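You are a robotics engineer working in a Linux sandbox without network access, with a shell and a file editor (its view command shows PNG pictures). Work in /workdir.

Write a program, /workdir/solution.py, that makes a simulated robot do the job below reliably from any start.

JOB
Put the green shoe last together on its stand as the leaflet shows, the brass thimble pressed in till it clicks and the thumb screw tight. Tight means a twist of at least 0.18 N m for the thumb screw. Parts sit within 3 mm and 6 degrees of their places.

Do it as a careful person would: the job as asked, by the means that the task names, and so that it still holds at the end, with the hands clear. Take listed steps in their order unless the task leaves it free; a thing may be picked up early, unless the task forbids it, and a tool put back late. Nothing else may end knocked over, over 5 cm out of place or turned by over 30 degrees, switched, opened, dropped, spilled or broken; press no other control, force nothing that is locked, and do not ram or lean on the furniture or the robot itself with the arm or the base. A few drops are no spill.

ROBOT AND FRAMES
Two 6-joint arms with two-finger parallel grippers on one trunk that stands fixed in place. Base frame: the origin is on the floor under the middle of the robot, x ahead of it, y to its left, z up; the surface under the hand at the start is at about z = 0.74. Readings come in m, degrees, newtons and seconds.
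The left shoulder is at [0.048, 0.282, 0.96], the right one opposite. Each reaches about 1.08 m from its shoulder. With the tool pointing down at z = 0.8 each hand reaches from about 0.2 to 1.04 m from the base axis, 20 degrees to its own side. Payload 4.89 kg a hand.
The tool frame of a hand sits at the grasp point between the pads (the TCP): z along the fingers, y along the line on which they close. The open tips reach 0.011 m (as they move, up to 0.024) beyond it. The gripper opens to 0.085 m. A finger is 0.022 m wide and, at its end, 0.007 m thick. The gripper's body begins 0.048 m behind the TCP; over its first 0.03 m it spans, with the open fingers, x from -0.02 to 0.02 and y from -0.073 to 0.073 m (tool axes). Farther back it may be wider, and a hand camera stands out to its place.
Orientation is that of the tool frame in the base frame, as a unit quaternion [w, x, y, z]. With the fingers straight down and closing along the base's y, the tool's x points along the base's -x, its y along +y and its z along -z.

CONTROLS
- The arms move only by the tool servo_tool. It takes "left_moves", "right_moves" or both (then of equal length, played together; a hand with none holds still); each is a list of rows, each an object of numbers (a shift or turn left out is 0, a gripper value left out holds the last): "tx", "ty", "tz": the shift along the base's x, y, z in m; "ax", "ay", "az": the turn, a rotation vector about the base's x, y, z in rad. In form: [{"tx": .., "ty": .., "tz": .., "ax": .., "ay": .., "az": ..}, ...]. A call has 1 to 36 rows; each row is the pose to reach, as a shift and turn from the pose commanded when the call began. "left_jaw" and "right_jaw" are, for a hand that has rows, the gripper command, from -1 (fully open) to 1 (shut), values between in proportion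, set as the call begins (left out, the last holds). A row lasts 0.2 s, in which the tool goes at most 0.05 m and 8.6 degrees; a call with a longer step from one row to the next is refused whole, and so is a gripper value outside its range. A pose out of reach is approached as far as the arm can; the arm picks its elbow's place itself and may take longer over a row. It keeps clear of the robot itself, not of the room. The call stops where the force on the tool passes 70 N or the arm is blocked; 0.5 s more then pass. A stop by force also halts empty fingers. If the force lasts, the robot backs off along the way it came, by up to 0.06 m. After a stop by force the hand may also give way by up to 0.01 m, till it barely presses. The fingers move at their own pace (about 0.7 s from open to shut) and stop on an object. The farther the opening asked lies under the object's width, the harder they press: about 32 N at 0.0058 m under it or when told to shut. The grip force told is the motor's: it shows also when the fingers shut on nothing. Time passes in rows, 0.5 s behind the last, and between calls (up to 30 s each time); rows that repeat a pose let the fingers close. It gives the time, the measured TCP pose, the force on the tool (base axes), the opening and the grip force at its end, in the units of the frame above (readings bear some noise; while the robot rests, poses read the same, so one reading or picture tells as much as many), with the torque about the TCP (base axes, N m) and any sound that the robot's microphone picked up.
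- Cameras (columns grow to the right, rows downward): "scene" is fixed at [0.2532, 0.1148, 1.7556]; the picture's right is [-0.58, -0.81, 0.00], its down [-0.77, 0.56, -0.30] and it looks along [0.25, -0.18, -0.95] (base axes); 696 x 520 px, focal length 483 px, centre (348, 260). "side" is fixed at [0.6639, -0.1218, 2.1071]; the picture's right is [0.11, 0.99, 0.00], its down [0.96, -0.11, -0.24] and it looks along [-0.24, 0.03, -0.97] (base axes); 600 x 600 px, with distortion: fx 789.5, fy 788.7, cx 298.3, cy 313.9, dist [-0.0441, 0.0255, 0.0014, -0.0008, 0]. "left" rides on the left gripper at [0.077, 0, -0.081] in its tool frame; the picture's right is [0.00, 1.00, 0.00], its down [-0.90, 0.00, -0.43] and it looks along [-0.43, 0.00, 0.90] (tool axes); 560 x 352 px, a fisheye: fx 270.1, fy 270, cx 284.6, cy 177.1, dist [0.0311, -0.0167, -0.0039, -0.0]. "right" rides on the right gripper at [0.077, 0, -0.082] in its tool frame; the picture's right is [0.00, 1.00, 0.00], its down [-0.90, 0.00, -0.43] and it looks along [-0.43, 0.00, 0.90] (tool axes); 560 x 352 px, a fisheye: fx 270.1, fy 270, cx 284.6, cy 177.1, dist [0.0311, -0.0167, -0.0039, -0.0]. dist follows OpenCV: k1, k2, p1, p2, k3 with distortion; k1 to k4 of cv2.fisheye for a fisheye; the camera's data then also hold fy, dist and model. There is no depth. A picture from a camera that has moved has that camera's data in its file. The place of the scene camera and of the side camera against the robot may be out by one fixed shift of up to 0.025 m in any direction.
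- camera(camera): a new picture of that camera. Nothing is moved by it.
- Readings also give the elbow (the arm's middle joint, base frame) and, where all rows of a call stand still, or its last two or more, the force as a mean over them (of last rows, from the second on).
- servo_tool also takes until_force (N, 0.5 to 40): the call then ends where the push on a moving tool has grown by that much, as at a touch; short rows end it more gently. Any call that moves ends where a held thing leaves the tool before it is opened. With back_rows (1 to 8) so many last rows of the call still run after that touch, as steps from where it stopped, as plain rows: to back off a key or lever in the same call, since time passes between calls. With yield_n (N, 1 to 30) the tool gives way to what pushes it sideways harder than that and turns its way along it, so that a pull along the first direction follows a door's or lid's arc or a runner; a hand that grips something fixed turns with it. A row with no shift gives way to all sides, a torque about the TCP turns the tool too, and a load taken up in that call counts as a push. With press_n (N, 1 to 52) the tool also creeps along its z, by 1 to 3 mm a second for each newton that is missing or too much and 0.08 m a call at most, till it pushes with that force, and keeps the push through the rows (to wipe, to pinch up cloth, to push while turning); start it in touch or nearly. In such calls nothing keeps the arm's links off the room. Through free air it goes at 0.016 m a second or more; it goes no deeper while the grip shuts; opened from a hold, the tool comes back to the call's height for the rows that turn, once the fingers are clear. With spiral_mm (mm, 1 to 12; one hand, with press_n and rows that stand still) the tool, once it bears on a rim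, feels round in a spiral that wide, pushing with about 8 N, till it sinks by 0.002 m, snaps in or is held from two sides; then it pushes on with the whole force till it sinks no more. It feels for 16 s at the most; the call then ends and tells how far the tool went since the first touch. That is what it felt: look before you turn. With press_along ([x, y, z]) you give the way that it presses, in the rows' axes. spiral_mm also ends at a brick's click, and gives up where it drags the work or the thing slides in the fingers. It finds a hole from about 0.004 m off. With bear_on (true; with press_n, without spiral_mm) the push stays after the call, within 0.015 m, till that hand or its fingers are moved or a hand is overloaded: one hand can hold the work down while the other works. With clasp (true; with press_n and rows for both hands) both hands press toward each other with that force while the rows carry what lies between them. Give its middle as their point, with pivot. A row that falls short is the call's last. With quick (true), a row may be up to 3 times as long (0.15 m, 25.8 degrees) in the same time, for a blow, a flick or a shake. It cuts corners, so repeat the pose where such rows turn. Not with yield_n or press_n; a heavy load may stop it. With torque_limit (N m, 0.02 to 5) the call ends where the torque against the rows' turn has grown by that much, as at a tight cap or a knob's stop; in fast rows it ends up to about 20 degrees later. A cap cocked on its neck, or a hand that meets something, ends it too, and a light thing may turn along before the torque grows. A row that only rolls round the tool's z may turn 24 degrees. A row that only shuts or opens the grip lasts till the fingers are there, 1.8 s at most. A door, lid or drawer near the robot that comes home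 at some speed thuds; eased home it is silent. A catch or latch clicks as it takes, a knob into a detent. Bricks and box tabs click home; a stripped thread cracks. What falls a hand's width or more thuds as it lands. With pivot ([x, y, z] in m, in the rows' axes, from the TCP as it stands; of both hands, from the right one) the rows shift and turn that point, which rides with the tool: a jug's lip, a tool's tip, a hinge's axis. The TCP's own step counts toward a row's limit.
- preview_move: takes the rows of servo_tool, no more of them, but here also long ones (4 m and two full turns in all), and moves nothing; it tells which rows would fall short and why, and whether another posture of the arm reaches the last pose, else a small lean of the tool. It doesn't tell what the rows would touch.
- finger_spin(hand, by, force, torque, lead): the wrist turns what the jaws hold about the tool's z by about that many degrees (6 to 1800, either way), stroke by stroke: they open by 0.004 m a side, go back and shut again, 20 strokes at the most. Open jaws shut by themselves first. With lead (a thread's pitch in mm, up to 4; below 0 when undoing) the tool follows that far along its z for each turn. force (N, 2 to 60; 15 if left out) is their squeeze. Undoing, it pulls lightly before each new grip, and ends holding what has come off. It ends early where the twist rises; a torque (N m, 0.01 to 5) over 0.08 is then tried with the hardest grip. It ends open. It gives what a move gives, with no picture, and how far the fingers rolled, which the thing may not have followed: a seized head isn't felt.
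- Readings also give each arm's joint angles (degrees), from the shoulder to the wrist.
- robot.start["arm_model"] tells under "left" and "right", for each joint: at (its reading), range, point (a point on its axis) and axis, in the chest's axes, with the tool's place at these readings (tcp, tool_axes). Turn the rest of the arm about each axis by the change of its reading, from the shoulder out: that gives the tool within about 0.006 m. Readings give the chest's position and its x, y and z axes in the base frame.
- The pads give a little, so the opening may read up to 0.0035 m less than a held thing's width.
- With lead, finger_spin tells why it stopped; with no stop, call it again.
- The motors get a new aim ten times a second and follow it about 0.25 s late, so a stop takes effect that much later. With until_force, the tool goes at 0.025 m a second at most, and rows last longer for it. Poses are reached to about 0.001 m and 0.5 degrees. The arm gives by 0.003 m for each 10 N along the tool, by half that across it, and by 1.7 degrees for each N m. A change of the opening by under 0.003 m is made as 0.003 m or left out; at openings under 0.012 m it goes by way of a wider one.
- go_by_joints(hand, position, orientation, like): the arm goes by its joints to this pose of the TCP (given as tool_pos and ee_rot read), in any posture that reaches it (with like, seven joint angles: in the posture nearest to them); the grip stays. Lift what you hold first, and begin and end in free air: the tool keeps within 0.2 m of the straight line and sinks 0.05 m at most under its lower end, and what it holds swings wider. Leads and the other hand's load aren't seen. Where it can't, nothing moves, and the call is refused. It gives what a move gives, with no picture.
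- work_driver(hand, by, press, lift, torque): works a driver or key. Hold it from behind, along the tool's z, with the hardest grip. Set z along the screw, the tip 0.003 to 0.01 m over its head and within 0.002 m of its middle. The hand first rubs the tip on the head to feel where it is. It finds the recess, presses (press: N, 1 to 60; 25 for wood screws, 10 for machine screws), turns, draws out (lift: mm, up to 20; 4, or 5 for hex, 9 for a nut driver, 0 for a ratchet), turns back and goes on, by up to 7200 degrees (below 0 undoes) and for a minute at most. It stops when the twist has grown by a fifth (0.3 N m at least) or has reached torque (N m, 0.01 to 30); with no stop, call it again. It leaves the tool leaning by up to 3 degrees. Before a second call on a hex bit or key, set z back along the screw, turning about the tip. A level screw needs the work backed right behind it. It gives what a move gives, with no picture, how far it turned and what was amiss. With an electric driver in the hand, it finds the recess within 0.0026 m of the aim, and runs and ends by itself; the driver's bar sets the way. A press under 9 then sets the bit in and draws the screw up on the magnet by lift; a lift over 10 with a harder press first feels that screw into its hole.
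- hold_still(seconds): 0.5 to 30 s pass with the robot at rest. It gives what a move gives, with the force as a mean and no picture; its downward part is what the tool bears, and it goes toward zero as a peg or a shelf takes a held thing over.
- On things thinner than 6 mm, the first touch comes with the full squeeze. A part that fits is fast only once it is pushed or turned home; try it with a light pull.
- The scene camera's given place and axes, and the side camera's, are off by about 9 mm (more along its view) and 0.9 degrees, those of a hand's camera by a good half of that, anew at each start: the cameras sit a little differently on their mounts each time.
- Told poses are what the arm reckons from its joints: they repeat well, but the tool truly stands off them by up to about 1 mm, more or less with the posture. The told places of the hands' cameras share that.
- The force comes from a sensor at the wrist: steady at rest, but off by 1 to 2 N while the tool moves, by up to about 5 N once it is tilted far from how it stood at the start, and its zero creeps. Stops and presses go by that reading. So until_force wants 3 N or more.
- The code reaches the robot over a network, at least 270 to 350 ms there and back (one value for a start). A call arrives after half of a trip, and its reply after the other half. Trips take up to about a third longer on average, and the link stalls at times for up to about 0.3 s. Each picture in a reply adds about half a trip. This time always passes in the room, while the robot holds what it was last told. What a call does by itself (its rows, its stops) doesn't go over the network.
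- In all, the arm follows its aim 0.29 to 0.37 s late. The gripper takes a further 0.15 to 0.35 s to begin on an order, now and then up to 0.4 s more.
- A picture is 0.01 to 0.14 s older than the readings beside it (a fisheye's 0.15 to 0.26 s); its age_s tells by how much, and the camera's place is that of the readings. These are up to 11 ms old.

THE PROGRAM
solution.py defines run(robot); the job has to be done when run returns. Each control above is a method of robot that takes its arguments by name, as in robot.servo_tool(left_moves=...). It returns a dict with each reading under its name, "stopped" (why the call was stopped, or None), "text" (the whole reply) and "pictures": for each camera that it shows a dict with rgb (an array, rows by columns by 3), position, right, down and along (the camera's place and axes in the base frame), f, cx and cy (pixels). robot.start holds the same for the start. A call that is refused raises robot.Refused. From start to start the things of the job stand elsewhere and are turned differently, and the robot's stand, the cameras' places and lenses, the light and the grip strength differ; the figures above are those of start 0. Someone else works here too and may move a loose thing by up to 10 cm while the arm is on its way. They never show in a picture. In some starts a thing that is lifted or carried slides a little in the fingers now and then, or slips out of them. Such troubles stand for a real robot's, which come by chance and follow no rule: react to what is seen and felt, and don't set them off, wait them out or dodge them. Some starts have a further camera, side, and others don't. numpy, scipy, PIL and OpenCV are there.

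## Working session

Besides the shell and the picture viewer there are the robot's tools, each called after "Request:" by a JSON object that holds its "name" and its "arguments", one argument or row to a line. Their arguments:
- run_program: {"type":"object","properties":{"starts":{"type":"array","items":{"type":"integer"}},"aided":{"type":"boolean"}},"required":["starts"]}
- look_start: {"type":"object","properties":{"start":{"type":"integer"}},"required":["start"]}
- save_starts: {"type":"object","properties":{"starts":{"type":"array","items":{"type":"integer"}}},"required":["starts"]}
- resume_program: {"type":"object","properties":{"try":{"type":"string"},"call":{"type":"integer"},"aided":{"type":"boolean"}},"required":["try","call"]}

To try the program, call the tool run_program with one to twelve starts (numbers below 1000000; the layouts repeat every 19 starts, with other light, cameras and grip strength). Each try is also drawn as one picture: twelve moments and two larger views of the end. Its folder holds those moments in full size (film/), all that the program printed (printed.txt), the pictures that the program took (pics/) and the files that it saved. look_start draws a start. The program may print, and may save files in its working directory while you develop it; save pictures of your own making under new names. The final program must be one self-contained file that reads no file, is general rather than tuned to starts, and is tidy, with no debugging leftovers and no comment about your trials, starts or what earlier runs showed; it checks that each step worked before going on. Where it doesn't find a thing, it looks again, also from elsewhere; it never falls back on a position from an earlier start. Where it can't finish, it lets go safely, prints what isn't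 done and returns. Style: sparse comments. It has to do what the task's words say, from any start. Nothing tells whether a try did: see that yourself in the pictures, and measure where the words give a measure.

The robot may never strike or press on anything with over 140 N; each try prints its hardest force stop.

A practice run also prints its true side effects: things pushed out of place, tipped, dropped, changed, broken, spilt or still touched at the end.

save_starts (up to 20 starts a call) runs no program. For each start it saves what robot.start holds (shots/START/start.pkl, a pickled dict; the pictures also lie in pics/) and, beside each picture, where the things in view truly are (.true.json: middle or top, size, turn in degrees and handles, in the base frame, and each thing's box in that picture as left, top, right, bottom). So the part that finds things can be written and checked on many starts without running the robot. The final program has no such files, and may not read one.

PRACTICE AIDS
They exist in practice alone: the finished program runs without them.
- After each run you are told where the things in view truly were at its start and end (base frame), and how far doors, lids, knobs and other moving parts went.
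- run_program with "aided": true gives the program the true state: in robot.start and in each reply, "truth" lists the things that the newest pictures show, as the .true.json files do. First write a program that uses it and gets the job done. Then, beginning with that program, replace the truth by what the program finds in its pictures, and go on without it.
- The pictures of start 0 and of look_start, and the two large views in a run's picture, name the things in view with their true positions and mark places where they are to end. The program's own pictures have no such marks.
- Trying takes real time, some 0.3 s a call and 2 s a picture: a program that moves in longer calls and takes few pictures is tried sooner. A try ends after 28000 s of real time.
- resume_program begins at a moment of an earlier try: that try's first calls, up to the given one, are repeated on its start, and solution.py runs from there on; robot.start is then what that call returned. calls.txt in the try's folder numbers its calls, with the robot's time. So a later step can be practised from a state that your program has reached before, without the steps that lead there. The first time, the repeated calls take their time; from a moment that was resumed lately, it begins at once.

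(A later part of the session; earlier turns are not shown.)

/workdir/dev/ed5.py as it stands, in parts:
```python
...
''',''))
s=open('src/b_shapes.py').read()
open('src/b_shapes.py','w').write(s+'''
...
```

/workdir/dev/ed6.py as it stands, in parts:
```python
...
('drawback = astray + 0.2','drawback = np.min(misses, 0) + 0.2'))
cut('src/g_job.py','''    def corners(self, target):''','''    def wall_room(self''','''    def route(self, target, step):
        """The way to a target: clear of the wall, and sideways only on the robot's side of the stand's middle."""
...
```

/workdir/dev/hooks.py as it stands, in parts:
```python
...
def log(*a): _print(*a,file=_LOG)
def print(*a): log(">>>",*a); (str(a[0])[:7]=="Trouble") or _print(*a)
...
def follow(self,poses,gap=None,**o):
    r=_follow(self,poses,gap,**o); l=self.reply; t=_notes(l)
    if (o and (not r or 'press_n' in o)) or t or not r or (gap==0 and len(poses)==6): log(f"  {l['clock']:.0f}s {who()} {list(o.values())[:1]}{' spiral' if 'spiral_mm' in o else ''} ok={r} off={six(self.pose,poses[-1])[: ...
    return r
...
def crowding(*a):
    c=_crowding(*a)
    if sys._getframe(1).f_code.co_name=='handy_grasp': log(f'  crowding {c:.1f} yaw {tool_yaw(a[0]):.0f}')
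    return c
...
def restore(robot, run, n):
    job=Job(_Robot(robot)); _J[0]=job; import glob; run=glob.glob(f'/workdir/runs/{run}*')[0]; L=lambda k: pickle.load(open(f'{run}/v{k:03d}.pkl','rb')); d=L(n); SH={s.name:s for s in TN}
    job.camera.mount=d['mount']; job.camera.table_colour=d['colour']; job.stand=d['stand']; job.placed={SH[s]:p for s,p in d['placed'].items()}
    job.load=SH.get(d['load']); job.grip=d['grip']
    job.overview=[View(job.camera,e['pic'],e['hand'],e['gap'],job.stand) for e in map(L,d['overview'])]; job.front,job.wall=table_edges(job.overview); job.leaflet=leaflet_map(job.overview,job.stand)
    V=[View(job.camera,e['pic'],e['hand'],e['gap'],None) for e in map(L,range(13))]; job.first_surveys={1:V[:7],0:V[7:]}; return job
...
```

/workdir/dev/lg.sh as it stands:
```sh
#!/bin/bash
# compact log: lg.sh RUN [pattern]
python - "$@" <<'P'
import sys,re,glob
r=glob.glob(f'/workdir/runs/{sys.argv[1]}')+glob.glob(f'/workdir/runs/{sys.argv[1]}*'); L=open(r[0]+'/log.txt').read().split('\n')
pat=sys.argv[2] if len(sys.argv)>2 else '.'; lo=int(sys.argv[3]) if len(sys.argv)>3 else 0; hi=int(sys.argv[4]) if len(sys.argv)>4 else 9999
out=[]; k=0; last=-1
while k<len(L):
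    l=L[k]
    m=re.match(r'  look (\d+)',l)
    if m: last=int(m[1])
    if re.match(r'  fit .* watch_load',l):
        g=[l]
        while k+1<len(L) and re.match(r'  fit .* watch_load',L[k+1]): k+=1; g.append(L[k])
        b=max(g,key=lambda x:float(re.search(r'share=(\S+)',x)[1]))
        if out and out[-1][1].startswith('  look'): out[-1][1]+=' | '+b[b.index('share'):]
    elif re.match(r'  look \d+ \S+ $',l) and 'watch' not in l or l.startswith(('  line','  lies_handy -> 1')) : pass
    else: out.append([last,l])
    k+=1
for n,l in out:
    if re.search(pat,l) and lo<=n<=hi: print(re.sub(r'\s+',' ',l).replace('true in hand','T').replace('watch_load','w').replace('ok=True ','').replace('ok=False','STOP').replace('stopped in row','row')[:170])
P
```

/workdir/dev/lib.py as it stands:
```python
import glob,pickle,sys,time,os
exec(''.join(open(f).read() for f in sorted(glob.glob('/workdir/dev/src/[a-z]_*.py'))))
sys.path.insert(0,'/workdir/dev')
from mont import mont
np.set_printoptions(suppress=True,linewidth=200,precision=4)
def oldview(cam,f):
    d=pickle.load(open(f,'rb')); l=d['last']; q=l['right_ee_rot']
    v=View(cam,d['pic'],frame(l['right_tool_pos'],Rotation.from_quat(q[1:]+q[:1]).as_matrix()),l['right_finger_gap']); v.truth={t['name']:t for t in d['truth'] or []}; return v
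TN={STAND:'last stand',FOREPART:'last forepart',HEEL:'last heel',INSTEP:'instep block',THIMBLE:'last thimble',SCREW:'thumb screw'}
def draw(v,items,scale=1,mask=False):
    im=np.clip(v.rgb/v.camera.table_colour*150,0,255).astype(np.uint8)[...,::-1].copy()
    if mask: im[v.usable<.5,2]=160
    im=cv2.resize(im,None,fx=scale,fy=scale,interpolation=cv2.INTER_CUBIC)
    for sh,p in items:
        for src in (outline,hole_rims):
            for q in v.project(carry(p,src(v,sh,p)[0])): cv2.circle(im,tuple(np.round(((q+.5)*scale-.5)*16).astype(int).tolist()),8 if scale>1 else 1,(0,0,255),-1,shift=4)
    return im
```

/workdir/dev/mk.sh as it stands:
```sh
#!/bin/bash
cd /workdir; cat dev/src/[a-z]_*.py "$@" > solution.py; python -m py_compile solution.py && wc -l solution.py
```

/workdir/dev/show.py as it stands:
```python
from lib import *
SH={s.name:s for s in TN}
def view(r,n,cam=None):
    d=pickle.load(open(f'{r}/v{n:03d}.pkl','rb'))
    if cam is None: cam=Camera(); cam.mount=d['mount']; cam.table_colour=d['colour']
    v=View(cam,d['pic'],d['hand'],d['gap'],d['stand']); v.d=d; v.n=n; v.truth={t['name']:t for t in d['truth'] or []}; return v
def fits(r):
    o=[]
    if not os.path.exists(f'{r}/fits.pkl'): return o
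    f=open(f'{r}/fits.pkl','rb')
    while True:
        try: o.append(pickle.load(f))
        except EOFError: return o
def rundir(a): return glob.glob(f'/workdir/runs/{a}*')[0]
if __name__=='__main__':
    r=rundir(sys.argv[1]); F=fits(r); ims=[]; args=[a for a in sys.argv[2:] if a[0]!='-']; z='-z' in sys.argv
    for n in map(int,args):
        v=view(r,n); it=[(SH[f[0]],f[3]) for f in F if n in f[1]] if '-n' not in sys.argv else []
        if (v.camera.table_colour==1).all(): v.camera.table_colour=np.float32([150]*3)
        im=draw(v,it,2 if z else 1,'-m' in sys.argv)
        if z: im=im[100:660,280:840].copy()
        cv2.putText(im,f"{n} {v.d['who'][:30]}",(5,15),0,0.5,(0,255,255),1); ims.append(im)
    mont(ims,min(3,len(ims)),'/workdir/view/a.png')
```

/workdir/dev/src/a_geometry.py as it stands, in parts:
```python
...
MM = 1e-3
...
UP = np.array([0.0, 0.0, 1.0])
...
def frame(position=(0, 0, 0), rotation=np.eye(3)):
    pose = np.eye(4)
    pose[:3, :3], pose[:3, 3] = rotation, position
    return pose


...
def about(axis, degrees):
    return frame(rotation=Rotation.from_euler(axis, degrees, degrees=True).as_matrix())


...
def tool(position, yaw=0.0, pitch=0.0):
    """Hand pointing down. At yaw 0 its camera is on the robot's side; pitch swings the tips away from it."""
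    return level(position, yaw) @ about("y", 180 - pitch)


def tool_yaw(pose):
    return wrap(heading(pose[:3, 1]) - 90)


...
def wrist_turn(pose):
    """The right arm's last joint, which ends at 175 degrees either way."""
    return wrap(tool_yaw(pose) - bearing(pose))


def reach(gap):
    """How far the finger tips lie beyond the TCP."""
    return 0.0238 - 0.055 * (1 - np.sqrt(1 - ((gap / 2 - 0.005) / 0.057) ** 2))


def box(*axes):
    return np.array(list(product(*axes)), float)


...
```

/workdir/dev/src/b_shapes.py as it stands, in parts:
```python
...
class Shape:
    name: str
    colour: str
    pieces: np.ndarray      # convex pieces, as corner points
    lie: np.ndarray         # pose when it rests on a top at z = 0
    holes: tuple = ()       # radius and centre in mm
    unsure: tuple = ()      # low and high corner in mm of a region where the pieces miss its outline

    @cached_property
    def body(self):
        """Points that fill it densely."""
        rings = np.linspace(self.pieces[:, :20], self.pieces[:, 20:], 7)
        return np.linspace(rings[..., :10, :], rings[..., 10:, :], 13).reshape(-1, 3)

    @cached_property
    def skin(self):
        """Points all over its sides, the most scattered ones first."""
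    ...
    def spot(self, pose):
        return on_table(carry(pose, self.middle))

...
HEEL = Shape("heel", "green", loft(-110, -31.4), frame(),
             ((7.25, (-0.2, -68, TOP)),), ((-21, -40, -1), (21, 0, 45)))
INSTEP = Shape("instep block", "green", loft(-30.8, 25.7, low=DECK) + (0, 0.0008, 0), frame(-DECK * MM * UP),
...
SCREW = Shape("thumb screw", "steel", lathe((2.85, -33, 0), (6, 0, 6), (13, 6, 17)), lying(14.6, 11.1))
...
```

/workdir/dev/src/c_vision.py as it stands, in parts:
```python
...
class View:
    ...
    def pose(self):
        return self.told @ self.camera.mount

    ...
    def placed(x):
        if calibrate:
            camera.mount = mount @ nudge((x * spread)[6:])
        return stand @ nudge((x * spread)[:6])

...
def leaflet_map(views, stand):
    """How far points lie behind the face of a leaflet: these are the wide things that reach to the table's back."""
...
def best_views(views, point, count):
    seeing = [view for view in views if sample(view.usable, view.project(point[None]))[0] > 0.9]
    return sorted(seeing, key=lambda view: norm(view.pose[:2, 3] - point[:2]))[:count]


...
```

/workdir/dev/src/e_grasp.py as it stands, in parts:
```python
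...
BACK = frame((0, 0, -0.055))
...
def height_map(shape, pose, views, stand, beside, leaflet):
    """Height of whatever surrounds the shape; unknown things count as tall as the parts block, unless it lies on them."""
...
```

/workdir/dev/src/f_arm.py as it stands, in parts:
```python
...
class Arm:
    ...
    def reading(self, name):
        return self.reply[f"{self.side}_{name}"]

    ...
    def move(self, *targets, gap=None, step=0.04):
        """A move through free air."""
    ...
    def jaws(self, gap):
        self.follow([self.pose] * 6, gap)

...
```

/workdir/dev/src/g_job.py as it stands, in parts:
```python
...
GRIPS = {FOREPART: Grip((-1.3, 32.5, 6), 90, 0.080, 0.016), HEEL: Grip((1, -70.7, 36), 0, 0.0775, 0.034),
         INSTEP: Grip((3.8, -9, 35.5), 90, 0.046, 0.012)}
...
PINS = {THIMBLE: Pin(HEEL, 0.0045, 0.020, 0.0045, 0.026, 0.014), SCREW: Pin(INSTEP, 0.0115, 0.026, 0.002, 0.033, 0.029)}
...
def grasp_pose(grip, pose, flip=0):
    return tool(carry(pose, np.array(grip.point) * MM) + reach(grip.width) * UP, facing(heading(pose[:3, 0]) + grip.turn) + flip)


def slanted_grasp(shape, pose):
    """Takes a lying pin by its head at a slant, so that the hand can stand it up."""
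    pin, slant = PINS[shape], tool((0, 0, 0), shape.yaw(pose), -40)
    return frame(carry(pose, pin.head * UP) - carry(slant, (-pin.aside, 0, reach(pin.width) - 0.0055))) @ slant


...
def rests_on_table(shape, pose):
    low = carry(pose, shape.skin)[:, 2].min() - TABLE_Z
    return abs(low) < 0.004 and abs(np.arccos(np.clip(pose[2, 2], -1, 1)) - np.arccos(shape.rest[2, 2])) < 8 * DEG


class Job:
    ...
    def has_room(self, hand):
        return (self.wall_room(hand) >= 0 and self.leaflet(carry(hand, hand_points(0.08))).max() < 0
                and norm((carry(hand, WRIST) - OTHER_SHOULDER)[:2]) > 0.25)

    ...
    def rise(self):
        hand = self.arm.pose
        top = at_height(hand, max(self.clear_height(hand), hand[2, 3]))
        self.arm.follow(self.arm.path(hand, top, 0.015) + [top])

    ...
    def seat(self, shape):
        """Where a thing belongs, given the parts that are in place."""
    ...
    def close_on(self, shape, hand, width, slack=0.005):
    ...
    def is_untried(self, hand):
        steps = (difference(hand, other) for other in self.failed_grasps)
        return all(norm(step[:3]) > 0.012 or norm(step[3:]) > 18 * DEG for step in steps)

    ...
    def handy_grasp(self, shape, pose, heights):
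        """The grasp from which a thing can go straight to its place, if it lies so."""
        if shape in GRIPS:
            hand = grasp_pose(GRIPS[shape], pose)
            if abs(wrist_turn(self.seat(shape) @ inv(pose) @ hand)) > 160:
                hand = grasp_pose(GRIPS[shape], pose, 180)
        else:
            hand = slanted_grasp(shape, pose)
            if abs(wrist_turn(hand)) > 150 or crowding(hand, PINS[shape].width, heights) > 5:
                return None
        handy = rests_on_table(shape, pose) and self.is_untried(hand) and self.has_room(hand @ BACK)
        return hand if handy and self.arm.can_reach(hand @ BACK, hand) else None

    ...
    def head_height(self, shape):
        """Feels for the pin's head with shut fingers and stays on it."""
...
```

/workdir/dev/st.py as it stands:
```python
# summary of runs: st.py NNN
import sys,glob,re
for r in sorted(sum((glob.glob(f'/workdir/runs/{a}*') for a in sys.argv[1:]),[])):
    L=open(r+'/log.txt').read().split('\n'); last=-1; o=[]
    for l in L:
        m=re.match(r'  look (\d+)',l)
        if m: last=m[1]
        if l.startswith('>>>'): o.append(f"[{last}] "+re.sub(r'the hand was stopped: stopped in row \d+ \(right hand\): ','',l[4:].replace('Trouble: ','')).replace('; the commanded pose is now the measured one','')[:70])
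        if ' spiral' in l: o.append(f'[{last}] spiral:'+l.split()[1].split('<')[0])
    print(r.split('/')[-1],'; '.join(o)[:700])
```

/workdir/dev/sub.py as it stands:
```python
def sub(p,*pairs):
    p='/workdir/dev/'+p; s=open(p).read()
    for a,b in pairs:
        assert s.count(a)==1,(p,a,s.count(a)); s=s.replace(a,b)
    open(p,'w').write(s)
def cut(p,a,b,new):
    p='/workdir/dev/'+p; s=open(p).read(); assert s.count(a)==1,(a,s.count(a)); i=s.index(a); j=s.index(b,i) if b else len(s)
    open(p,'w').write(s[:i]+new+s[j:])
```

Request:
{"name": "run_program", "arguments": {
  "starts": [102,103,104,105,106,107],
  "aided": true
}}

```text
start 102: the program ran to its end; ended at 924 s after 407 calls; force stops 0; side effects: none; picture: runs/035_start102/film.png
truly, at the start (base frame, m): last stand middle [0.505, -0.006, 0.757], turned -170.0 degrees; last forepart middle [0.472, -0.299, 0.762], turned 131.0 degrees; last heel middle [0.299, 0.167, 0.77], turned 152.0 degrees; instep block middle [0.515, 0.191, 0.753], turned 73.0 degrees; last thimble middle [0.328, 0.017, 0.749], turned 2.0 degrees; thumb screw middle [0.274, -0.196, 0.749], turned 166.0 degrees; leaflet middle [0.713, -0.015, 0.873], turned -86.0 degrees; toe cap middle [0.532, 0.33, 0.757], turned -90.0 degrees; leaflet middle [0.734, 0.57, 0.873], turned -90.0 degrees; side panel middle [0.457, 0.374, 0.757], turned 90.0 degrees; side panel middle [0.457, 0.286, 0.757], turned -90.0 degrees; overlay board middle [0.445, 0.33, 0.748], turned -90.0 degrees; eyestay middle [0.4, 0.33, 0.757], turned 0.0 degrees; eyestay middle [0.35, 0.33, 0.757], turned 0.0 degrees; stitching pallet middle [0.44, 0.57, 0.752], turned -90.0 degrees; parts block middle [0.3, -0.03, 0.761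], turned -73.0 degrees
truly, at the end (base frame, m): last stand middle [0.505, -0.006, 0.757], turned -170.0 degrees; last forepart middle [0.513, -0.045, 0.78], turned -171.0 degrees; last heel middle [0.493, 0.059, 0.788], turned -170.0 degrees; instep block middle [0.503, -0.004, 0.804], turned -170.0 degrees; last thimble middle [0.328, 0.017, 0.749], turned 2.0 degrees; thumb screw middle [0.274, -0.196, 0.749], turned 166.0 degrees; stitching pallet middle [0.44, 0.57, 0.752], turned -90.0 degrees; clamp button middle [0.28, 0.51, 0.746], turned -90.0 degrees; side panel middle [0.457, 0.374, 0.757], turned 90.0 degrees; parts block middle [0.3, -0.03, 0.761], turned -73.0 degrees; eyestay middle [0.4, 0.33, 0.757], turned 0.0 degrees; eyestay middle [0.35, 0.33, 0.757], turned 0.0 degrees; overlay board middle [0.445, 0.33, 0.748], turned -90.0 degrees; toe cap middle [0.532, 0.33, 0.757], turned -90.0 degrees; leaflet middle [0.734, 0.57, 0.873], turned -90.0 degrees; mesh vamp middle [0.44, 0.82, 0.759], turned -90.0 degrees
placed ['forepart', 'heel', 'instep block']

start 103: the program ran to its end; ended at 1277 s after 587 calls; force stops 0; side effects: none; picture: runs/035_start103/film.png
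truly, at the start (base frame, m): last stand middle [0.542, -0.053, 0.757], turned 179.0 degrees; last forepart middle [0.457, -0.374, 0.762], turned -93.0 degrees; last heel middle [0.415, 0.102, 0.77], turned 157.0 degrees; instep block middle [0.542, 0.17, 0.753], turned 116.0 degrees; last thimble middle [0.513, -0.243, 0.749], turned -14.0 degrees; thumb screw middle [0.437, -0.021, 0.749], turned -43.0 degrees; toe cap middle [0.582, 0.33, 0.757], turned -90.0 degrees; side panel middle [0.507, 0.286, 0.757], turned -90.0 degrees; leaflet middle [0.753, -0.127, 0.873], turned -94.0 degrees; overlay board middle [0.495, 0.33, 0.748], turned -90.0 degrees; side panel middle [0.507, 0.374, 0.757], turned 90.0 degrees; eyestay middle [0.45, 0.33, 0.757], turned 0.0 degrees; eyestay middle [0.4, 0.33, 0.757], turned 0.0 degrees; leaflet middle [0.783, 0.57, 0.873], turned -90.0 degrees
truly, at the end (base frame, m): last stand middle [0.542, -0.053, 0.757], turned 179.0 degrees; last forepart middle [0.543, -0.093, 0.78], turned 179.0 degrees; last heel middle [0.544, 0.012, 0.788], turned 180.0 degrees; instep block middle [0.541, -0.051, 0.804], turned 179.0 degrees; last thimble middle [0.516, -0.241, 0.749], turned -6.0 degrees; thumb screw middle [0.422, -0.028, 0.749], turned -121.0 degrees; clamp button middle [0.33, 0.51, 0.746], turned -90.0 degrees; stitching pallet middle [0.49, 0.57, 0.752], turned -90.0 degrees; parts block middle [0.38, -0.04, 0.761], turned -90.0 degrees; side panel middle [0.507, 0.374, 0.757], turned 90.0 degrees; eyestay middle [0.4, 0.33, 0.757], turned 0.0 degrees; eyestay middle [0.45, 0.33, 0.757], turned 0.0 degrees; overlay board middle [0.495, 0.33, 0.748], turned -90.0 degrees; toe cap middle [0.582, 0.33, 0.757], turned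 -90.0 degrees; mesh vamp middle [0.49, 0.82, 0.759], turned -90.0 degrees; side panel middle [0.507, 0.286, 0.757], turned -90.0 degrees
placed ['forepart', 'heel', 'instep block']

start 104: the program ran to its end; ended at 1126 s after 525 calls; force stops 0; side effects: none; picture: runs/035_start104/film.png
truly, at the start (base frame, m): last stand middle [0.566, -0.156, 0.757], turned 173.0 degrees; last forepart middle [0.442, -0.432, 0.762], turned 133.0 degrees; last heel middle [0.371, 0.068, 0.77], turned -58.0 degrees; instep block middle [0.528, 0.072, 0.753], turned -174.0 degrees; last thimble middle [0.411, -0.048, 0.749], turned -143.0 degrees; thumb screw middle [0.305, -0.026, 0.749], turned 178.0 degrees; toe cap middle [0.582, 0.23, 0.757], turned -90.0 degrees; side panel middle [0.507, 0.186, 0.757], turned -90.0 degrees; side panel middle [0.507, 0.274, 0.757], turned 90.0 degrees; overlay board middle [0.495, 0.23, 0.748], turned -90.0 degrees; parts block middle [0.38, -0.14, 0.761], turned -90.0 degrees; eyestay middle [0.45, 0.23, 0.757], turned 0.0 degrees; leaflet middle [0.778, -0.111, 0.873], turned -88.0 degrees; eyestay middle [0.4, 0.23, 0.757], turned 0.0 degrees; leaflet middle [0.784, 0.47, 0.873], turned -90.0 degrees
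truly, at the end (base frame, m): last stand middle [0.566, -0.156, 0.757], turned 173.0 degrees; last forepart middle [0.563, -0.195, 0.78], turned 173.0 degrees; last heel middle [0.574, -0.091, 0.788], turned 173.0 degrees; instep block middle [0.564, -0.154, 0.804], turned 173.0 degrees; last thimble middle [0.411, -0.048, 0.749], turned -143.0 degrees; thumb screw middle [0.305, -0.026, 0.749], turned 178.0 degrees; parts block middle [0.375, -0.14, 0.761], turned -89.0 degrees; stitching pallet middle [0.49, 0.47, 0.752], turned -90.0 degrees; clamp button middle [0.33, 0.41, 0.746], turned -90.0 degrees; mesh vamp middle [0.49, 0.72, 0.759], turned -90.0 degrees; vamp rest middle [0.485, 0.72, 0.748], turned -90.0 degrees; side panel middle [0.507, 0.274, 0.757], turned 90.0 degrees; eyestay middle [0.4, 0.23, 0.757], turned 0.0 degrees; eyestay middle [0.45, 0.23, 0.757], turned 0.0 degrees
placed ['forepart', 'heel', 'instep block']

start 105: the program ran to its end; ended at 1071 s after 484 calls; force stops 0; side effects: none; picture: runs/035_start105/film.png
truly, at the start (base frame, m): last stand middle [0.483, -0.05, 0.757], turned 159.0 degrees; last forepart middle [0.34, -0.291, 0.762], turned 55.0 degrees; last heel middle [0.352, 0.142, 0.77], turned -93.0 degrees; instep block middle [0.484, 0.183, 0.753], turned 85.0 degrees; last thimble middle [0.379, 0.252, 0.752], turned 27.0 degrees; thumb screw middle [0.249, 0.057, 0.749], turned 176.0 degrees; toe cap middle [0.52, 0.348, 0.757], turned -87.0 degrees; side panel middle [0.447, 0.3, 0.757], turned -87.0 degrees; side panel middle [0.443, 0.388, 0.757], turned 93.0 degrees; overlay board middle [0.433, 0.344, 0.748], turned -87.0 degrees; eyestay middle [0.388, 0.341, 0.757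], turned 3.0 degrees; eyestay middle [0.338, 0.339, 0.757], turned 3.0 degrees; stitching pallet middle [0.44, 0.57, 0.752], turned -90.0 degrees; leaflet middle [0.734, 0.57, 0.873], turned -90.0 degrees; leaflet middle [0.702, 0.08, 0.873], turned -90.0 degrees; clamp button middle [0.28, 0.51, 0.746], turned -90.0 degrees
truly, at the end (base frame, m): last stand middle [0.483, -0.05, 0.757], turned 159.0 degrees; last forepart middle [0.47, -0.089, 0.78], turned 160.0 degrees; last heel middle [0.505, 0.011, 0.788], turned 159.0 degrees; instep block middle [0.48, -0.048, 0.804], turned 161.0 degrees; last thimble middle [0.379, 0.252, 0.752], turned 27.0 degrees; thumb screw middle [0.249, 0.057, 0.749], turned 176.0 degrees; stitching pallet middle [0.44, 0.57, 0.752], turned -90.0 degrees; clamp button middle [0.28, 0.51, 0.746], turned -90.0 degrees; side panel middle [0.443, 0.388, 0.757], turned 93.0 degrees; parts block middle [0.33, -0.04, 0.761], turned -90.0 degrees; eyestay middle [0.388, 0.341, 0.757], turned 3.0 degrees; eyestay middle [0.338, 0.339, 0.757], turned 3.0 degrees; overlay board middle [0.433, 0.344, 0.748], turned -87.0 degrees; toe cap middle [0.52, 0.348, 0.757], turned -87.0 degrees; side panel middle [0.447, 0.3, 0.757], turned -87.0 degrees; leaflet middle [0.734, 0.57, 0.873], turned -90.0 degrees
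placed ['forepart', 'heel', 'instep block']

start 106: the program ran to its end; ended at 1364 s after 619 calls; force stops 0; side effects: none; picture: runs/035_start106/film.png
truly, at the start (base frame, m): last stand middle [0.475, -0.09, 0.757], turned -180.0 degrees; last forepart middle [0.447, -0.348, 0.762], turned -56.0 degrees; last heel middle [0.341, 0.093, 0.77], turned -74.0 degrees; instep block middle [0.494, 0.104, 0.753], turned 56.0 degrees; last thimble middle [0.297, 0.012, 0.749], turned -117.0 degrees; thumb screw middle [0.279, -0.176, 0.749], turned 102.0 degrees; side panel middle [0.457, 0.236, 0.757], turned -90.0 degrees; toe cap middle [0.532, 0.28, 0.757], turned -90.0 degrees; overlay board middle [0.445, 0.28, 0.748], turned -90.0 degrees; side panel middle [0.457, 0.324, 0.757], turned 90.0 degrees; eyestay middle [0.4, 0.28, 0.757], turned 0.0 degrees; eyestay middle [0.35, 0.28, 0.757], turned 0.0 degrees; leaflet middle [0.719, -0.093, 0.873], turned -91.0 degrees; parts block middle [0.33, -0.09, 0.761], turned -90.0 degrees; stitching pallet middle [0.44, 0.52, 0.752], turned -90.0 degrees; leaflet middle [0.733, 0.52, 0.873], turned -90.0 degrees
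truly, at the end (base frame, m): last stand middle [0.475, -0.09, 0.757], turned -180.0 degrees; last forepart middle [0.477, -0.13, 0.78], turned -180.0 degrees; last heel middle [0.475, -0.026, 0.788], turned -180.0 degrees; instep block middle [0.473, -0.088, 0.804], turned 180.0 degrees; last thimble middle [0.297, 0.012, 0.749], turned -117.0 degrees; thumb screw middle [0.279, -0.176, 0.749], turned 102.0 degrees; stitching pallet middle [0.44, 0.52, 0.752], turned -90.0 degrees; parts block middle [0.325, -0.09, 0.761], turned -91.0 degrees; clamp button middle [0.28, 0.46, 0.746], turned -90.0 degrees; mesh vamp middle [0.44, 0.77, 0.759], turned -90.0 degrees; side panel middle [0.457, 0.324, 0.757], turned 90.0 degrees; vamp rest middle [0.435, 0.77, 0.748], turned -90.0 degrees; leaflet middle [0.733, 0.52, 0.873], turned -90.0 degrees; eyestay middle [0.4, 0.28, 0.757], turned 0.0 degrees; eyestay middle [0.35, 0.28, 0.757], turned 0.0 degrees; leaflet middle [0.723, -0.093, 0.873], turned -91.0 degrees
placed ['forepart', 'heel', 'instep block']

start 107: the program ran to its end; ended at 1019 s after 466 calls; force stops 0; side effects: none; picture: runs/035_start107/film.png
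truly, at the start (base frame, m): last stand middle [0.502, -0.113, 0.757], turned -172.0 degrees; last forepart middle [0.378, -0.428, 0.762], turned -25.0 degrees; last heel middle [0.352, 0.015, 0.77], turned -84.0 degrees; instep block middle [0.501, 0.086, 0.753], turned 101.0 degrees; last thimble middle [0.409, 0.109, 0.749], turned -37.0 degrees; thumb screw middle [0.531, -0.323, 0.749], turned -5.0 degrees; leaflet middle [0.722, -0.188, 0.873], turned -91.0 degrees; side panel middle [0.507, 0.186, 0.757], turned -90.0 degrees; side panel middle [0.507, 0.274, 0.757], turned 90.0 degrees; eyestay middle [0.45, 0.23, 0.757], turned 0.0 degrees; toe cap middle [0.582, 0.23, 0.757], turned -90.0 degrees; overlay board middle [0.495, 0.23, 0.748], turned -90.0 degrees; eyestay middle [0.4, 0.23, 0.757], turned 0.0 degrees; stitching pallet middle [0.49, 0.47, 0.752], turned -90.0 degrees; clamp button middle [0.33, 0.41, 0.746], turned -90.0 degrees; parts block middle [0.38, -0.14, 0.761], turned -90.0 degrees
truly, at the end (base frame, m): last stand middle [0.502, -0.113, 0.757], turned -172.0 degrees; last forepart middle [0.509, -0.153, 0.78], turned -172.0 degrees; last heel middle [0.493, -0.049, 0.788], turned -172.0 degrees; instep block middle [0.5, -0.112, 0.804], turned -172.0 degrees; last thimble middle [0.409, 0.109, 0.749], turned -37.0 degrees; thumb screw middle [0.531, -0.323, 0.749], turned -5.0 degrees; parts block middle [0.369, -0.142, 0.761], turned -85.0 degrees; stitching pallet middle [0.49, 0.47, 0.752], turned -90.0 degrees; clamp button middle [0.33, 0.41, 0.746], turned -90.0 degrees; mesh vamp middle [0.49, 0.72, 0.759], turned -90.0 degrees; vamp rest middle [0.485, 0.72, 0.748], turned -90.0 degrees; leaflet middle [0.724,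 -0.189, 0.873], turned -91.0 degrees; side panel middle [0.507, 0.274, 0.757], turned 90.0 degrees; eyestay middle [0.4, 0.23, 0.757], turned 0.0 degrees; eyestay middle [0.45, 0.23, 0.757], turned 0.0 degrees
placed ['forepart', 'heel', 'instep block']
```

```bash
cd /workdir/dev && python st.py 035
```

```text
035_start102 [21] DROP forepart; [43] DROP heel; [66] DROP instep block; [83] DROP instep block; [101] placed ['forepart', 'heel', 'instep block']
035_start103 [21] the held thing left the tool; [43] DROP heel; [43] the held thing left the tool; [80] DROP instep block; [96] DROP instep block; [129] the instep block doesn't lie handy; [147] placed ['forepart', 'heel', 'instep block']
035_start104 [20] the held thing left the tool; [35] DROP forepart; [56] DROP heel; [56] the held thing left the tool; [93] DROP instep block; [116] the held thing left the tool; [134] placed ['forepart', 'heel', 'instep block']
035_start105 [21] DROP forepart; [43] the held thing left the tool; [66] DROP instep block; [66] the held thing left the tool; [96] DROP instep block; [121] spiral:lower_home; [122] placed ['forepart', 'heel', 'instep block']
035_start106 [21] DROP forepart; [38] DROP heel; [38] something is in the way to the heel; [38] something is in the way to the heel; [38] something is in the way to the heel; [108] DROP instep block; [122] something is in the way to the instep block; [140] DROP instep block; [164] spiral:lower_home; [165] placed ['forepart', 'heel', 'instep block']
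035_start107 [21] DROP forepart; [38] DROP heel; [61] DROP instep block; [76] something is in the way to the instep block; [93] the held thing left the tool; [108] something is in the way to the instep block; [127] placed ['forepart', 'heel', 'instep block']
```

```bash
cd /workdir/dev && ./lg.sh 035_start106 'STOP|identify|grasps|lane|>>>' 38 140 | grep -v lower_home | cut -c1-190; echo; ./lg.sh 035_start107 'STOP|identify|grasps|lane|>>>' 61 110 | grep -v lower_home; echo; ./lg.sh 035_start103 'identify|grasps|lane|>>>|locate' 96 135
```

```text
>>> Trouble: DROP heel
 identify heel sure=0.90 middle [372.4 11.8 771.8] tilt 180 views [47, 48, 49, 50, 51] TRUE [0.371, 0.006, 0.77] tilt 180
 lane from [372. 12.] to [ 380. -320.] yaw 125 room 0.104 hands 718 0.3s
 grasps heel n=77 0.1s [(100, 170, 15, 79), (100, -10, 0, 79), (101, 170, 0, 79), (103, -10, 0, 79)]
>>> Trouble: something is in the way to the heel
 identify heel sure=0.90 middle [372.3 11.6 771.7] tilt 179 views [61, 62, 63, 64, 65] TRUE [0.371, 0.006, 0.77] tilt 180
 lane from [372. 12.] to [ 380. -320.] yaw 125 room 0.107 hands 718 0.2s
 grasps heel n=77 0.1s [(100, 169, 15, 79), (100, -11, 0, 79), (101, 169, 0, 79), (103, -11, 0, 79)]
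>>> Trouble: something is in the way to the heel
 identify heel sure=0.89 middle [372.1 11.6 771.9] tilt 179 views [74, 75, 76, 77, 78] TRUE [0.371, 0.006, 0.77] tilt 180
 lane from [372. 12.] to [ 380. -320.] yaw 125 room 0.104 hands 718 0.2s
 grasps heel n=77 0.1s [(100, 169, 15, 79), (100, -11, 0, 79), (101, 169, 0, 79), (103, -11, 0, 79)]
>>> Trouble: something is in the way to the heel
 identify heel sure=0.87 middle [372.3 11.6 771.8] tilt 179 views [88, 89, 90, 91, 92] TRUE [0.371, 0.006, 0.77] tilt 180
 lane from [372. 12.] to [ 380. -320.] yaw 125 room 0.107 hands 718 0.2s
 grasps heel n=77 0.1s [(100, 169, 15, 79), (101, -11, 1, 79), (101, 169, 1, 79), (104, -11, 1, 79)]
 identify heel sure=0.90 middle [ 443.4 -280.3 764.9] tilt 108 views [94, 95, 96, 97, 98] TRUE [0.449, -0.278, 0.764] tilt 108
 lane from [ 443. -280.] to [ 400. -340.] yaw 125 room 0.124 hands 712 0.2s
 grasps heel n=149 0.1s [(26, 116, 45, 79), (29, 116, 45, 79), (32, 116, 45, 79), (33, 116, 45, 79)]
>>> Trouble: DROP instep block
 identify instep block sure=0.98 middle [ 589.3 -110.9 754.7] tilt 1 views [117, 118, 119, 120, 121] TRUE [0.59, -0.111, 0.753] tilt 0
>>> Trouble: something is in the way to the instep block
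 identify instep block sure=0.95 middle [ 589.4 -111. 754.5] tilt 1 views [132, 133, 134, 135, 136] TRUE [0.59, -0.111, 0.753] tilt 0
 lane from [ 589. -110.] to [ 480. -380.] yaw 90 room 0.160 hands 768 0.2s
 grasps instep block n=189 0.1s [(6, -16, 0, 57), (7, -16, 0, 57), (43, -16, 15, 57), (65, -16, 0, 57)]
>>> Trouble: DROP instep block
 identify instep block sure=0.65 middle [385. -67.9 755.5] tilt 179 views [149, 150, 151, 152, 153] TRUE [0.385, -0.067, 0.754] tilt 178
 lane from [385. -68.] to [ 380. -320.] yaw 125 room 0.104 hands 718 0.2s
 grasps instep block n=200 0.2s [(184, 162, 30, 50), (193, 162, 30, 48), (194, -18, 45, 49), (196, 162, 30, 50)]

>>> Trouble: DROP instep block
 identify instep block sure=0.96 middle [598.3 -87.7 754.6] tilt 1 views [71, 72, 73, 74, 75] TRUE [0.599, -0.087, 0.753] tilt 0
>>> Trouble: something is in the way to the instep block
 identify instep block sure=0.96 middle [598.3 -87.7 754.5] tilt 1 views [85, 86, 87, 88, 89] TRUE [0.599, -0.087, 0.753] tilt 0
 lane from [598. -88.] to [ 432. -368.] yaw 125 room 0.083 hands 710 0.2s
 grasps instep block n=189 0.1s [(0, 4, 0, 57), (7, 4, 0, 57), (16, 4, 0, 57), (17, 4, 15, 57)]
>>> Trouble: the hand was stopped: row 19 (right hand): the held thing left the tool; the commanded pose is now the measured one
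 identify instep block sure=0.91 middle [ 423.2 -160. 754.7] tilt 0 views [103, 104, 105, 106, 107] TRUE [0.423, -0.16, 0.753] tilt 0
>>> Trouble: something is in the way to the instep block
 identify instep block sure=0.90 middle [ 423.1 -160. 754.8] tilt 0 views [117, 118, 119, 120, 121] TRUE [0.423, -0.16, 0.753] tilt 0

>>> Trouble: DROP instep block
 identify instep block sure=0.96 middle [632.4 -75.9 754.6] tilt 136 views [106, 107, 108, 109, 110] TRUE [0.632, -0.076, 0.753] tilt 135
 lane from [632. -76.] to [ 412. -272.] yaw 125 room 0.095 hands 719 0.2s
 grasps instep block n=63 0.1s [(287, -4, 16, 57), (290, -4, 16, 57), (293, -4, 16, 57), (294, -4, 16, 57)]
 locate instep block sure=0.49 at [ 396.5 -270.7 740. ] yaw 167.1 moved 23
 identify instep block sure=0.91 middle [ 391.2 -262.5 754. ] tilt 177 views [112, 113, 114, 115, 116] TRUE [0.391, -0.263, 0.753] tilt 177
 lane from [ 391. -262.] to [ 392. -272.] yaw 90 room 0.115 hands 768 0.2s
 grasps instep block n=189 0.1s [(88, -5, 30, 50), (91, -5, 30, 50), (94, -5, 30, 50), (95, -5, 30, 52)]
 locate instep block sure=0.57 at [ 375. -268.5 740. ] yaw -128.3 moved 31
 identify instep block sure=0.90 middle [ 372.9 -269.4 754. ] tilt 176 views [118, 119, 120, 121, 122] TRUE [0.372, -0.27, 0.753] tilt 177
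 lane from [ 373. -269.] to [ 372. -272.] yaw 125 room 0.135 hands 719 0.2s
 grasps instep block n=189 0.1s [(90, -34, 45, 51), (93, -34, 45, 51), (96, -34, 45, 51), (97, -34, 45, 49)]
 locate instep block sure=0.16 at [ 353.9 -226.8 740. ] yaw 10.0 moved 21
 identify instep block sure=0.92 middle [ 356.7 -244.6 769.5] tilt 90 views [124, 125, 126, 127, 128] TRUE [0.356, -0.245, 0.768] tilt 90
 lane from [ 357. -245.] to [ 372. -272.] yaw 125 room 0.135 hands 719 0.2s
 grasps instep block n=126 0.1s [(23, 104, 30, 44), (25, 104, 45, 45), (25, 104, 30, 44), (26, 104, 45, 44)]
 locate instep block sure=0.93 at [ 355.7 -247.7 740. ] yaw 14.0 moved 1
>>> Trouble: the instep block doesn't lie handy
 identify instep block sure=0.96 middle [ 355.7 -247.1 754.4] tilt 0 views [138, 139, 140, 141, 142] TRUE [0.355, -0.247, 0.753] tilt 0
```

```bash
cd /workdir/dev && ./lg.sh 035_start106 'ok=False|close_on' 38 140 | grep -v lower_home | cut -c1-150; ./lg.sh 035_start107 'ok=False|close_on' 61 125 | grep -v lower_home| cut -c1-150;  python show.py 035_start106 47 49 51 117 119 121 -z
```

```text
 308s close_on<reach_for [6] STOP off=[12.3 -1.4 45.6] z=0.8104 F=[1.5, 0.8, 1.5] gap=0.0851 
 402s close_on<reach_for [6] STOP off=[-0.2 0.8 48.5] z=0.8088 F=[0.7, 0.2, 1.5] gap=0.0851 
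 489s close_on<reach_for [6] STOP off=[ 0. 0.1 48.3] z=0.8087 F=[0.8, -0.1, 2.2] gap=0.0851 
 582s close_on<reach_for [] off=[-0.1 -0.1 0.1] z=0.7874 F=[1.2, -0.1, 0.5] gap=0.057 
 592s put_down<lay_out [4] STOP off=[ 0.4 -0.5 1.9] z=0.7925 F=[0.4, -2.8, 1.6] gap=0.057 
 653s close_on<reach_for [] off=[ 0. -0.2 -0.2] z=0.7627 F=[1.7, 1.0, 0.5] gap=0.0788 
 663s put_down<lay_out [4] STOP off=[0.4 0.4 1.8] z=0.7964 F=[-0.3, -3.1, 2.6] gap=0.0788 
 688s close_on<take_part [] off=[0.2 0.1 0.3] z=0.7908 F=[0.7, -0.5, 1.0] gap=0.0788 
 754s close_on<take_part [] off=[0. 0. 0.2] z=0.7635 F=[0.5, -0.4, 0.4] gap=0.0455 
 851s close_on<take_part [6] STOP off=[0.4 0.4 9.3] z=0.7725 F=[1.1, -0.2, -0.3] gap=0.0644 
 945s close_on<reach_for [] off=[0.2 0. 0.3] z=0.7612 F=[0.8, -0.4, 0.4] gap=0.057 
 957s put_down<lay_out [4] STOP off=[ 0.1 -0. 1.9] z=0.7615 F=[0.9, 0.0, 1.3] gap=0.057 
 980s close_on<take_part [] off=[-0.1 0. 0.2] z=0.7635 F=[0.8, 0.1, 0.9] gap=0.0459 
 1087s close_on<reach_for [] off=[ 0.2 -0.2 0.2] z=0.7751 F=[1.4, 1.2, 3.5] gap=0.0485 
 1098s put_down<lay_out [4] STOP off=[0.2 0.3 3.1] z=0.7696 F=[-0.3, -2.5, 2.8] gap=0.0485 
 528s close_on<take_part [6] STOP off=[ 0.3 -0.2 12.1] z=0.7758 F=[-0.2, 0.2, 1.8] gap=0.0642 
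 630s close_on<reach_for [] off=[0.1 0.1 0.2] z=0.7616 F=[-0.3, -0.2, 0.3] gap=0.0566 
 644s put_down<lay_out [4] STOP off=[ 0.8 -0.2 2.2] z=0.7617 F=[0.0, -0.3, 0.2] gap=0.0566 
 667s close_on<take_part [] off=[0. 0. 0.2] z=0.7647 F=[-0.1, -0.4, 0.4] gap=0.0456 
 677s convey<convey [] STOP off=[-32.2 -44.8 -10.6] z=0.8597 F=[0.3, -0.3, 0.0] gap=0.0 row 19 (right hand): the held thing left the tool; the command
 768s close_on<take_part [6] STOP off=[ 0.5 0.7 36.3] z=0.7998 F=[0.7, -0.6, 1.6] gap=0.0638 
 860s close_on<reach_for [] off=[-0.1 0. 0.2] z=0.7610 F=[0.0, -0.2, 0.3] gap=0.0566 
 872s put_down<lay_out [4] STOP off=[ 0.2 -0.3 5.4] z=0.7647 F=[0.2, -0.3, 0.4] gap=0.0566 
 895s close_on<take_part [] off=[0. 0. 0.] z=0.7634 F=[0.0, 0.1, 0.0] gap=0.046 
```

View /workdir/view/a.png

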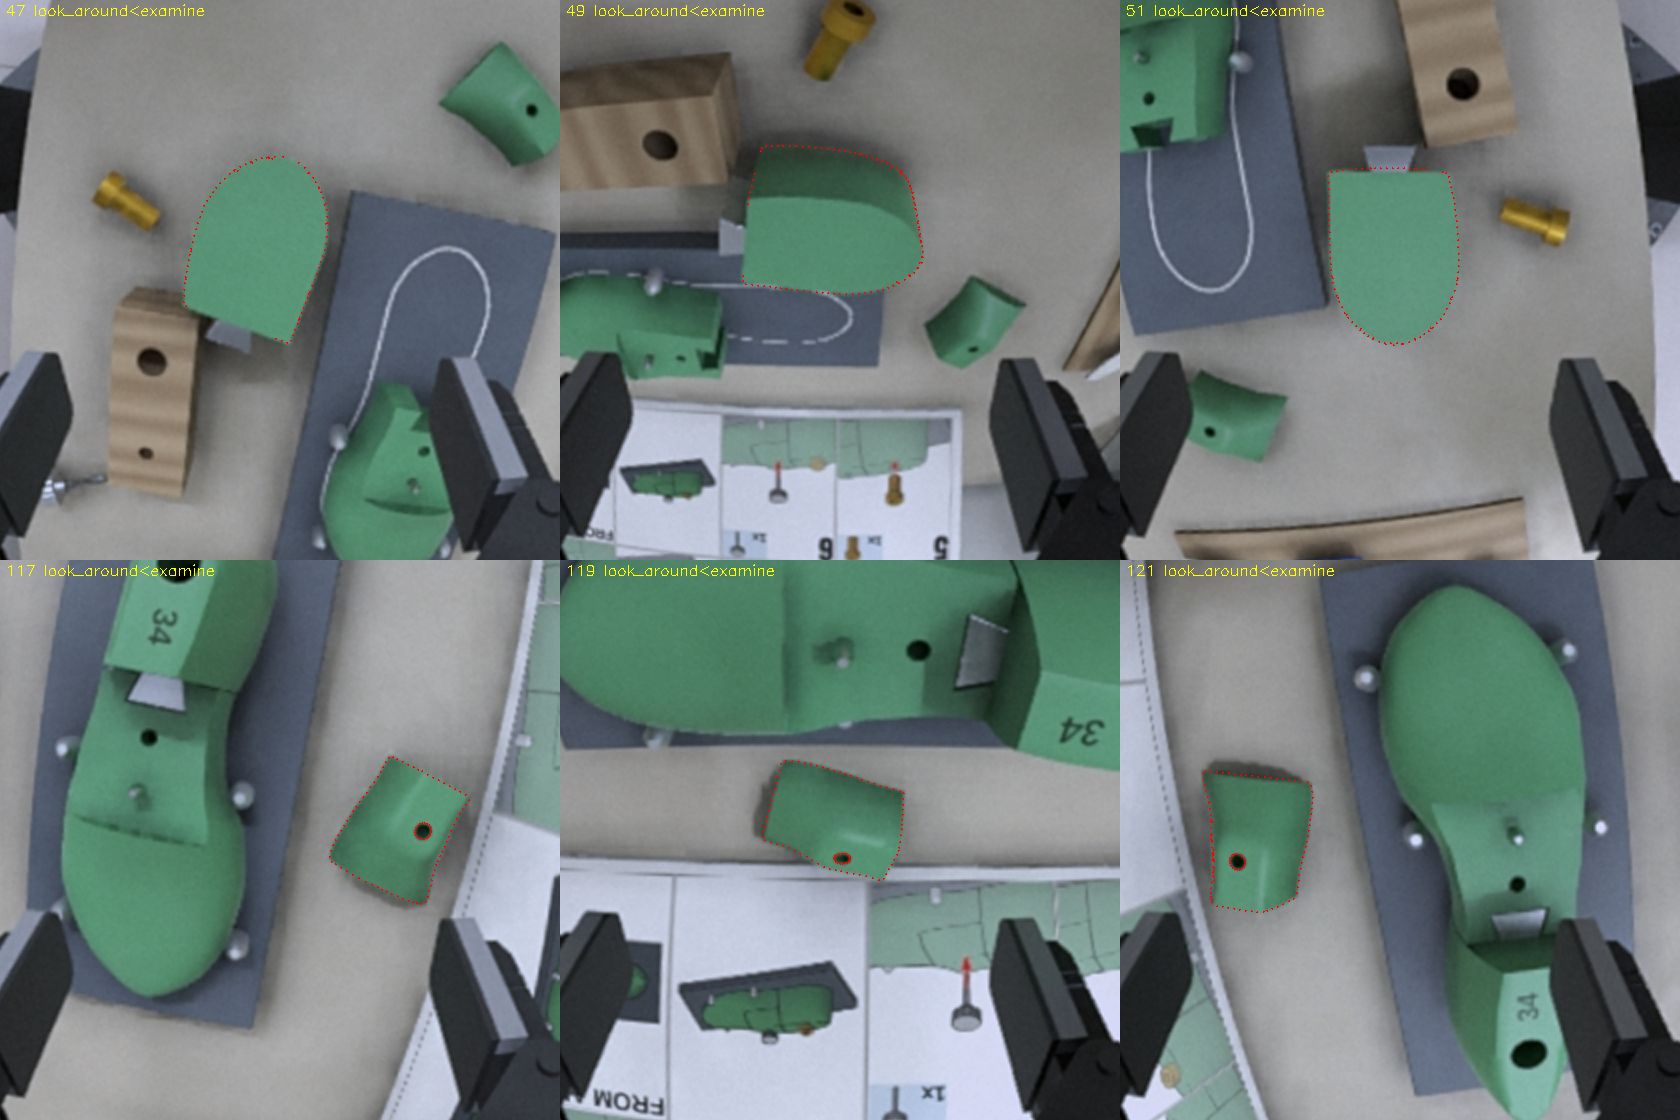

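```bash
cd /workdir/dev && cat > /tmp/e4.py <<'EOF'
from sub import *
sub('src/b_shapes.py',
 ('''    unsure: tuple = ()      # low and high corner in mm of a region where the pieces miss its outline
''','''    unsure: tuple = ()      # low and high corner in mm of a region where the pieces miss its outline
    tenon: tuple = ()       # points in mm of what stands out in another colour
'''),
 ('''        return np.linspace(rings[..., :10, :], rings[..., 10:, :], 13).reshape(-1, 3)
''','''        inside = np.linspace(rings[..., :10, :], rings[..., 10:, :], 13)
        return np.r_[inside.reshape(-1, 3), np.reshape(self.tenon, (-1, 3)) * MM]
'''),
 ('''((-21, -40, -1), (21, 0, 45)))''','''((-21, -40, -1), (21, 0, 45)), box(range(-7, 14, 4), (-27, -21), range(2, 32, 4)))'''))
sub('src/g_job.py',
 ('''        if shape in GRIPS:
            hand = grasp_pose(GRIPS[shape], pose)
            if abs(wrist_turn(self.seat(shape) @ inv(pose) @ hand)) > 160:
                hand = grasp_pose(GRIPS[shape], pose, 180)
        else:
            hand = slanted_grasp(shape, pose)
            if abs(wrist_turn(hand)) > 150 or crowding(hand, PINS[shape].width, heights) > 5:
                return None
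        handy = rests_on_table(shape, pose) and self.is_untried(hand) and self.has_room(hand @ BACK)
''','''        if shape in GRIPS:
            hand = grasp_pose(GRIPS[shape], pose)
            if abs(wrist_turn(self.seat(shape) @ inv(pose) @ hand)) > 160:
                hand = grasp_pose(GRIPS[shape], pose, 180)
            free = crowding(hand, GRIPS[shape].width, heights) < 40
        else:
            hand = slanted_grasp(shape, pose)
            free = crowding(hand, PINS[shape].width, heights) < 5 and abs(wrist_turn(hand)) < 150
        handy = free and rests_on_table(shape, pose) and self.is_untried(hand) and self.has_room(hand @ BACK)
'''))
EOF
PYTHONPATH=. python /tmp/e4.py; cat > tcr.py <<'EOF'
# crowding of the handy grasp of green parts in logged runs
from show import *
import re
for r in sorted(glob.glob('/workdir/runs/033*')+glob.glob('/workdir/runs/035*')):
    F=fits(r); out=[]; L=open(r+'/log.txt').read()
    for k,f in enumerate(F):
        sh=SH[f[0]]
        if sh not in GRIPS or len(f[1])!=1 or f[4]<0.65: continue
        v=view(r,f[1][0]); d=v.d
        if not d['who'].startswith('look_closely'): continue
        O=[view(r,n,v.camera) for n in d['overview']]; st=d['stand']; pose=f[3]
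        for o in O: o.stand=st
        H=height_map(sh,pose,[v]+best_views(O,sh.spot(pose),3),st,[(SH[n],p) for n,p in d['placed'].items() if n!=sh.name],leaflet_map(O,st))
        out.append(f"{f[1][0]}{sh.name[0]}:{crowding(grasp_pose(GRIPS[sh],pose),GRIPS[sh].width,H):.0f}")
    print(r[-12:],*out)
EOF
python tcr.py
```

```text
033_start100 19f:0 34f:0 41h:0 48i:0
033_start101 19f:0 26h:0 34i:0
/033_start92 19f:0 26h:0 33i:0
/033_start93 19f:0 26h:0 33i:0
/033_start94 19f:0 26h:0 33i:0 43i:0
/033_start95 19f:0 26h:0 33i:1
/033_start96 19f:0 27f:0 34h:0 41i:0
/033_start97 19f:0 26h:0 33i:0 43i:0
/033_start98 19f:0 27f:0 35h:0 42i:35
/033_start99 19f:0 33f:0 40h:0 47i:0 63i:0
035_start102 19f:0 34f:0 41h:0 57h:0 64i:59 81i:0 97i:0
035_start103 19f:0 34f:191 41h:0 71h:0 78i:0 94i:0 129i:0 143i:0
035_start104 19f:0 33f:0 47f:0 54h:0 84h:0 91i:0 114i:0 130i:33
035_start105 19f:0 34f:0 41h:0 57h:0 64i:0 94i:0 117i:0
035_start106 19f:0 36h:0 99h:0 106i:0 122i:362 137i:275 138i:0 160i:0
035_start107 19f:0 36h:0 52h:0 59i:65 76i:293 90i:348 91i:0 108i:634 122i:641 123i:0
```

```bash
cd /workdir/dev && sed -i 's/GRIPS\[shape\].width, heights) < 40/GRIPS[shape].width, heights) < 100/' src/g_job.py && grep -h spin ../runs/033_start9[2-4]/log.txt | cut -c1-330; tail -2 ../runs/033_start92/calls.txt; cat > r13.py <<'EOF'
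def run(robot):
    job=restore(robot,'033_start92',58); a=job.arm
    def yaw():
        t={t['name']:t for t in robot.camera(camera='side' if 0 else 'right')['truth']}; return [t[n]['yaw'] if n in t else None for n in ('thumb screw','instep block')]
    job.placed[SCREW]=job.seat(SCREW); mouth=job.seat(SCREW)[:3,3]; h=job.head_height(SCREW); a.move(tool(mouth+0.06*UP),gap=0.04)
    job.close_on(SCREW,tool(mouth+(h-0.011+reach(0.026))*UP),0.026); log('start',yaw(),a.reading('moment'),a.reading('gripper_force'))
    for sign in (-1,1):
      for k in range(9):
        a.follow([frame(a.pose[:3,3])@about('z',sign*1.5)@frame(rotation=a.pose[:3,:3])]*4); log('turn',round(tool_yaw(a.pose),1),yaw(),a.reading('moment'))
        if sign<0 and abs(a.reading('moment')[2])>0.22: break
    a.jaws(0.04); job.rise()
EOF
./mk.sh dev/hooks.py dev/r13.py
```

```text
  576s spin [0.4454, -0.0958, 0.8497] fingers rolled: 1030.0 strokes: 7
  662s spin [0.4475, -0.0952, 0.8477] fingers rolled: 1030.0 strokes: 7
  709s spin [0.4473, -0.096, 0.8466] fingers rolled: 136.0 strokes: 4 stopped: the twist at the wrist rose to the torque asked for
  592s spin [0.5228, -0.0791, 0.8514] fingers rolled: 1030.0 strokes: 7
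  679s spin [0.5231, -0.0805, 0.847] fingers rolled: 1030.0 strokes: 7
  725s spin [0.5238, -0.0803, 0.8466] fingers rolled: 95.0 strokes: 3 stopped: the twist at the wrist rose to the torque asked for
  654s spin [0.5601, -0.1189, 0.8497] fingers rolled: 1030.0 strokes: 7
  741s spin [0.5611, -0.119, 0.848] fingers rolled: 1030.0 strokes: 7
  788s spin [0.5604, -0.1192, 0.8467] fingers rolled: 136.0 strokes: 4 stopped: the twist at the wrist rose to the torque asked for
279 812.3 s servo_tool
280 817.1 s servo_tool
1699 solution.py
```

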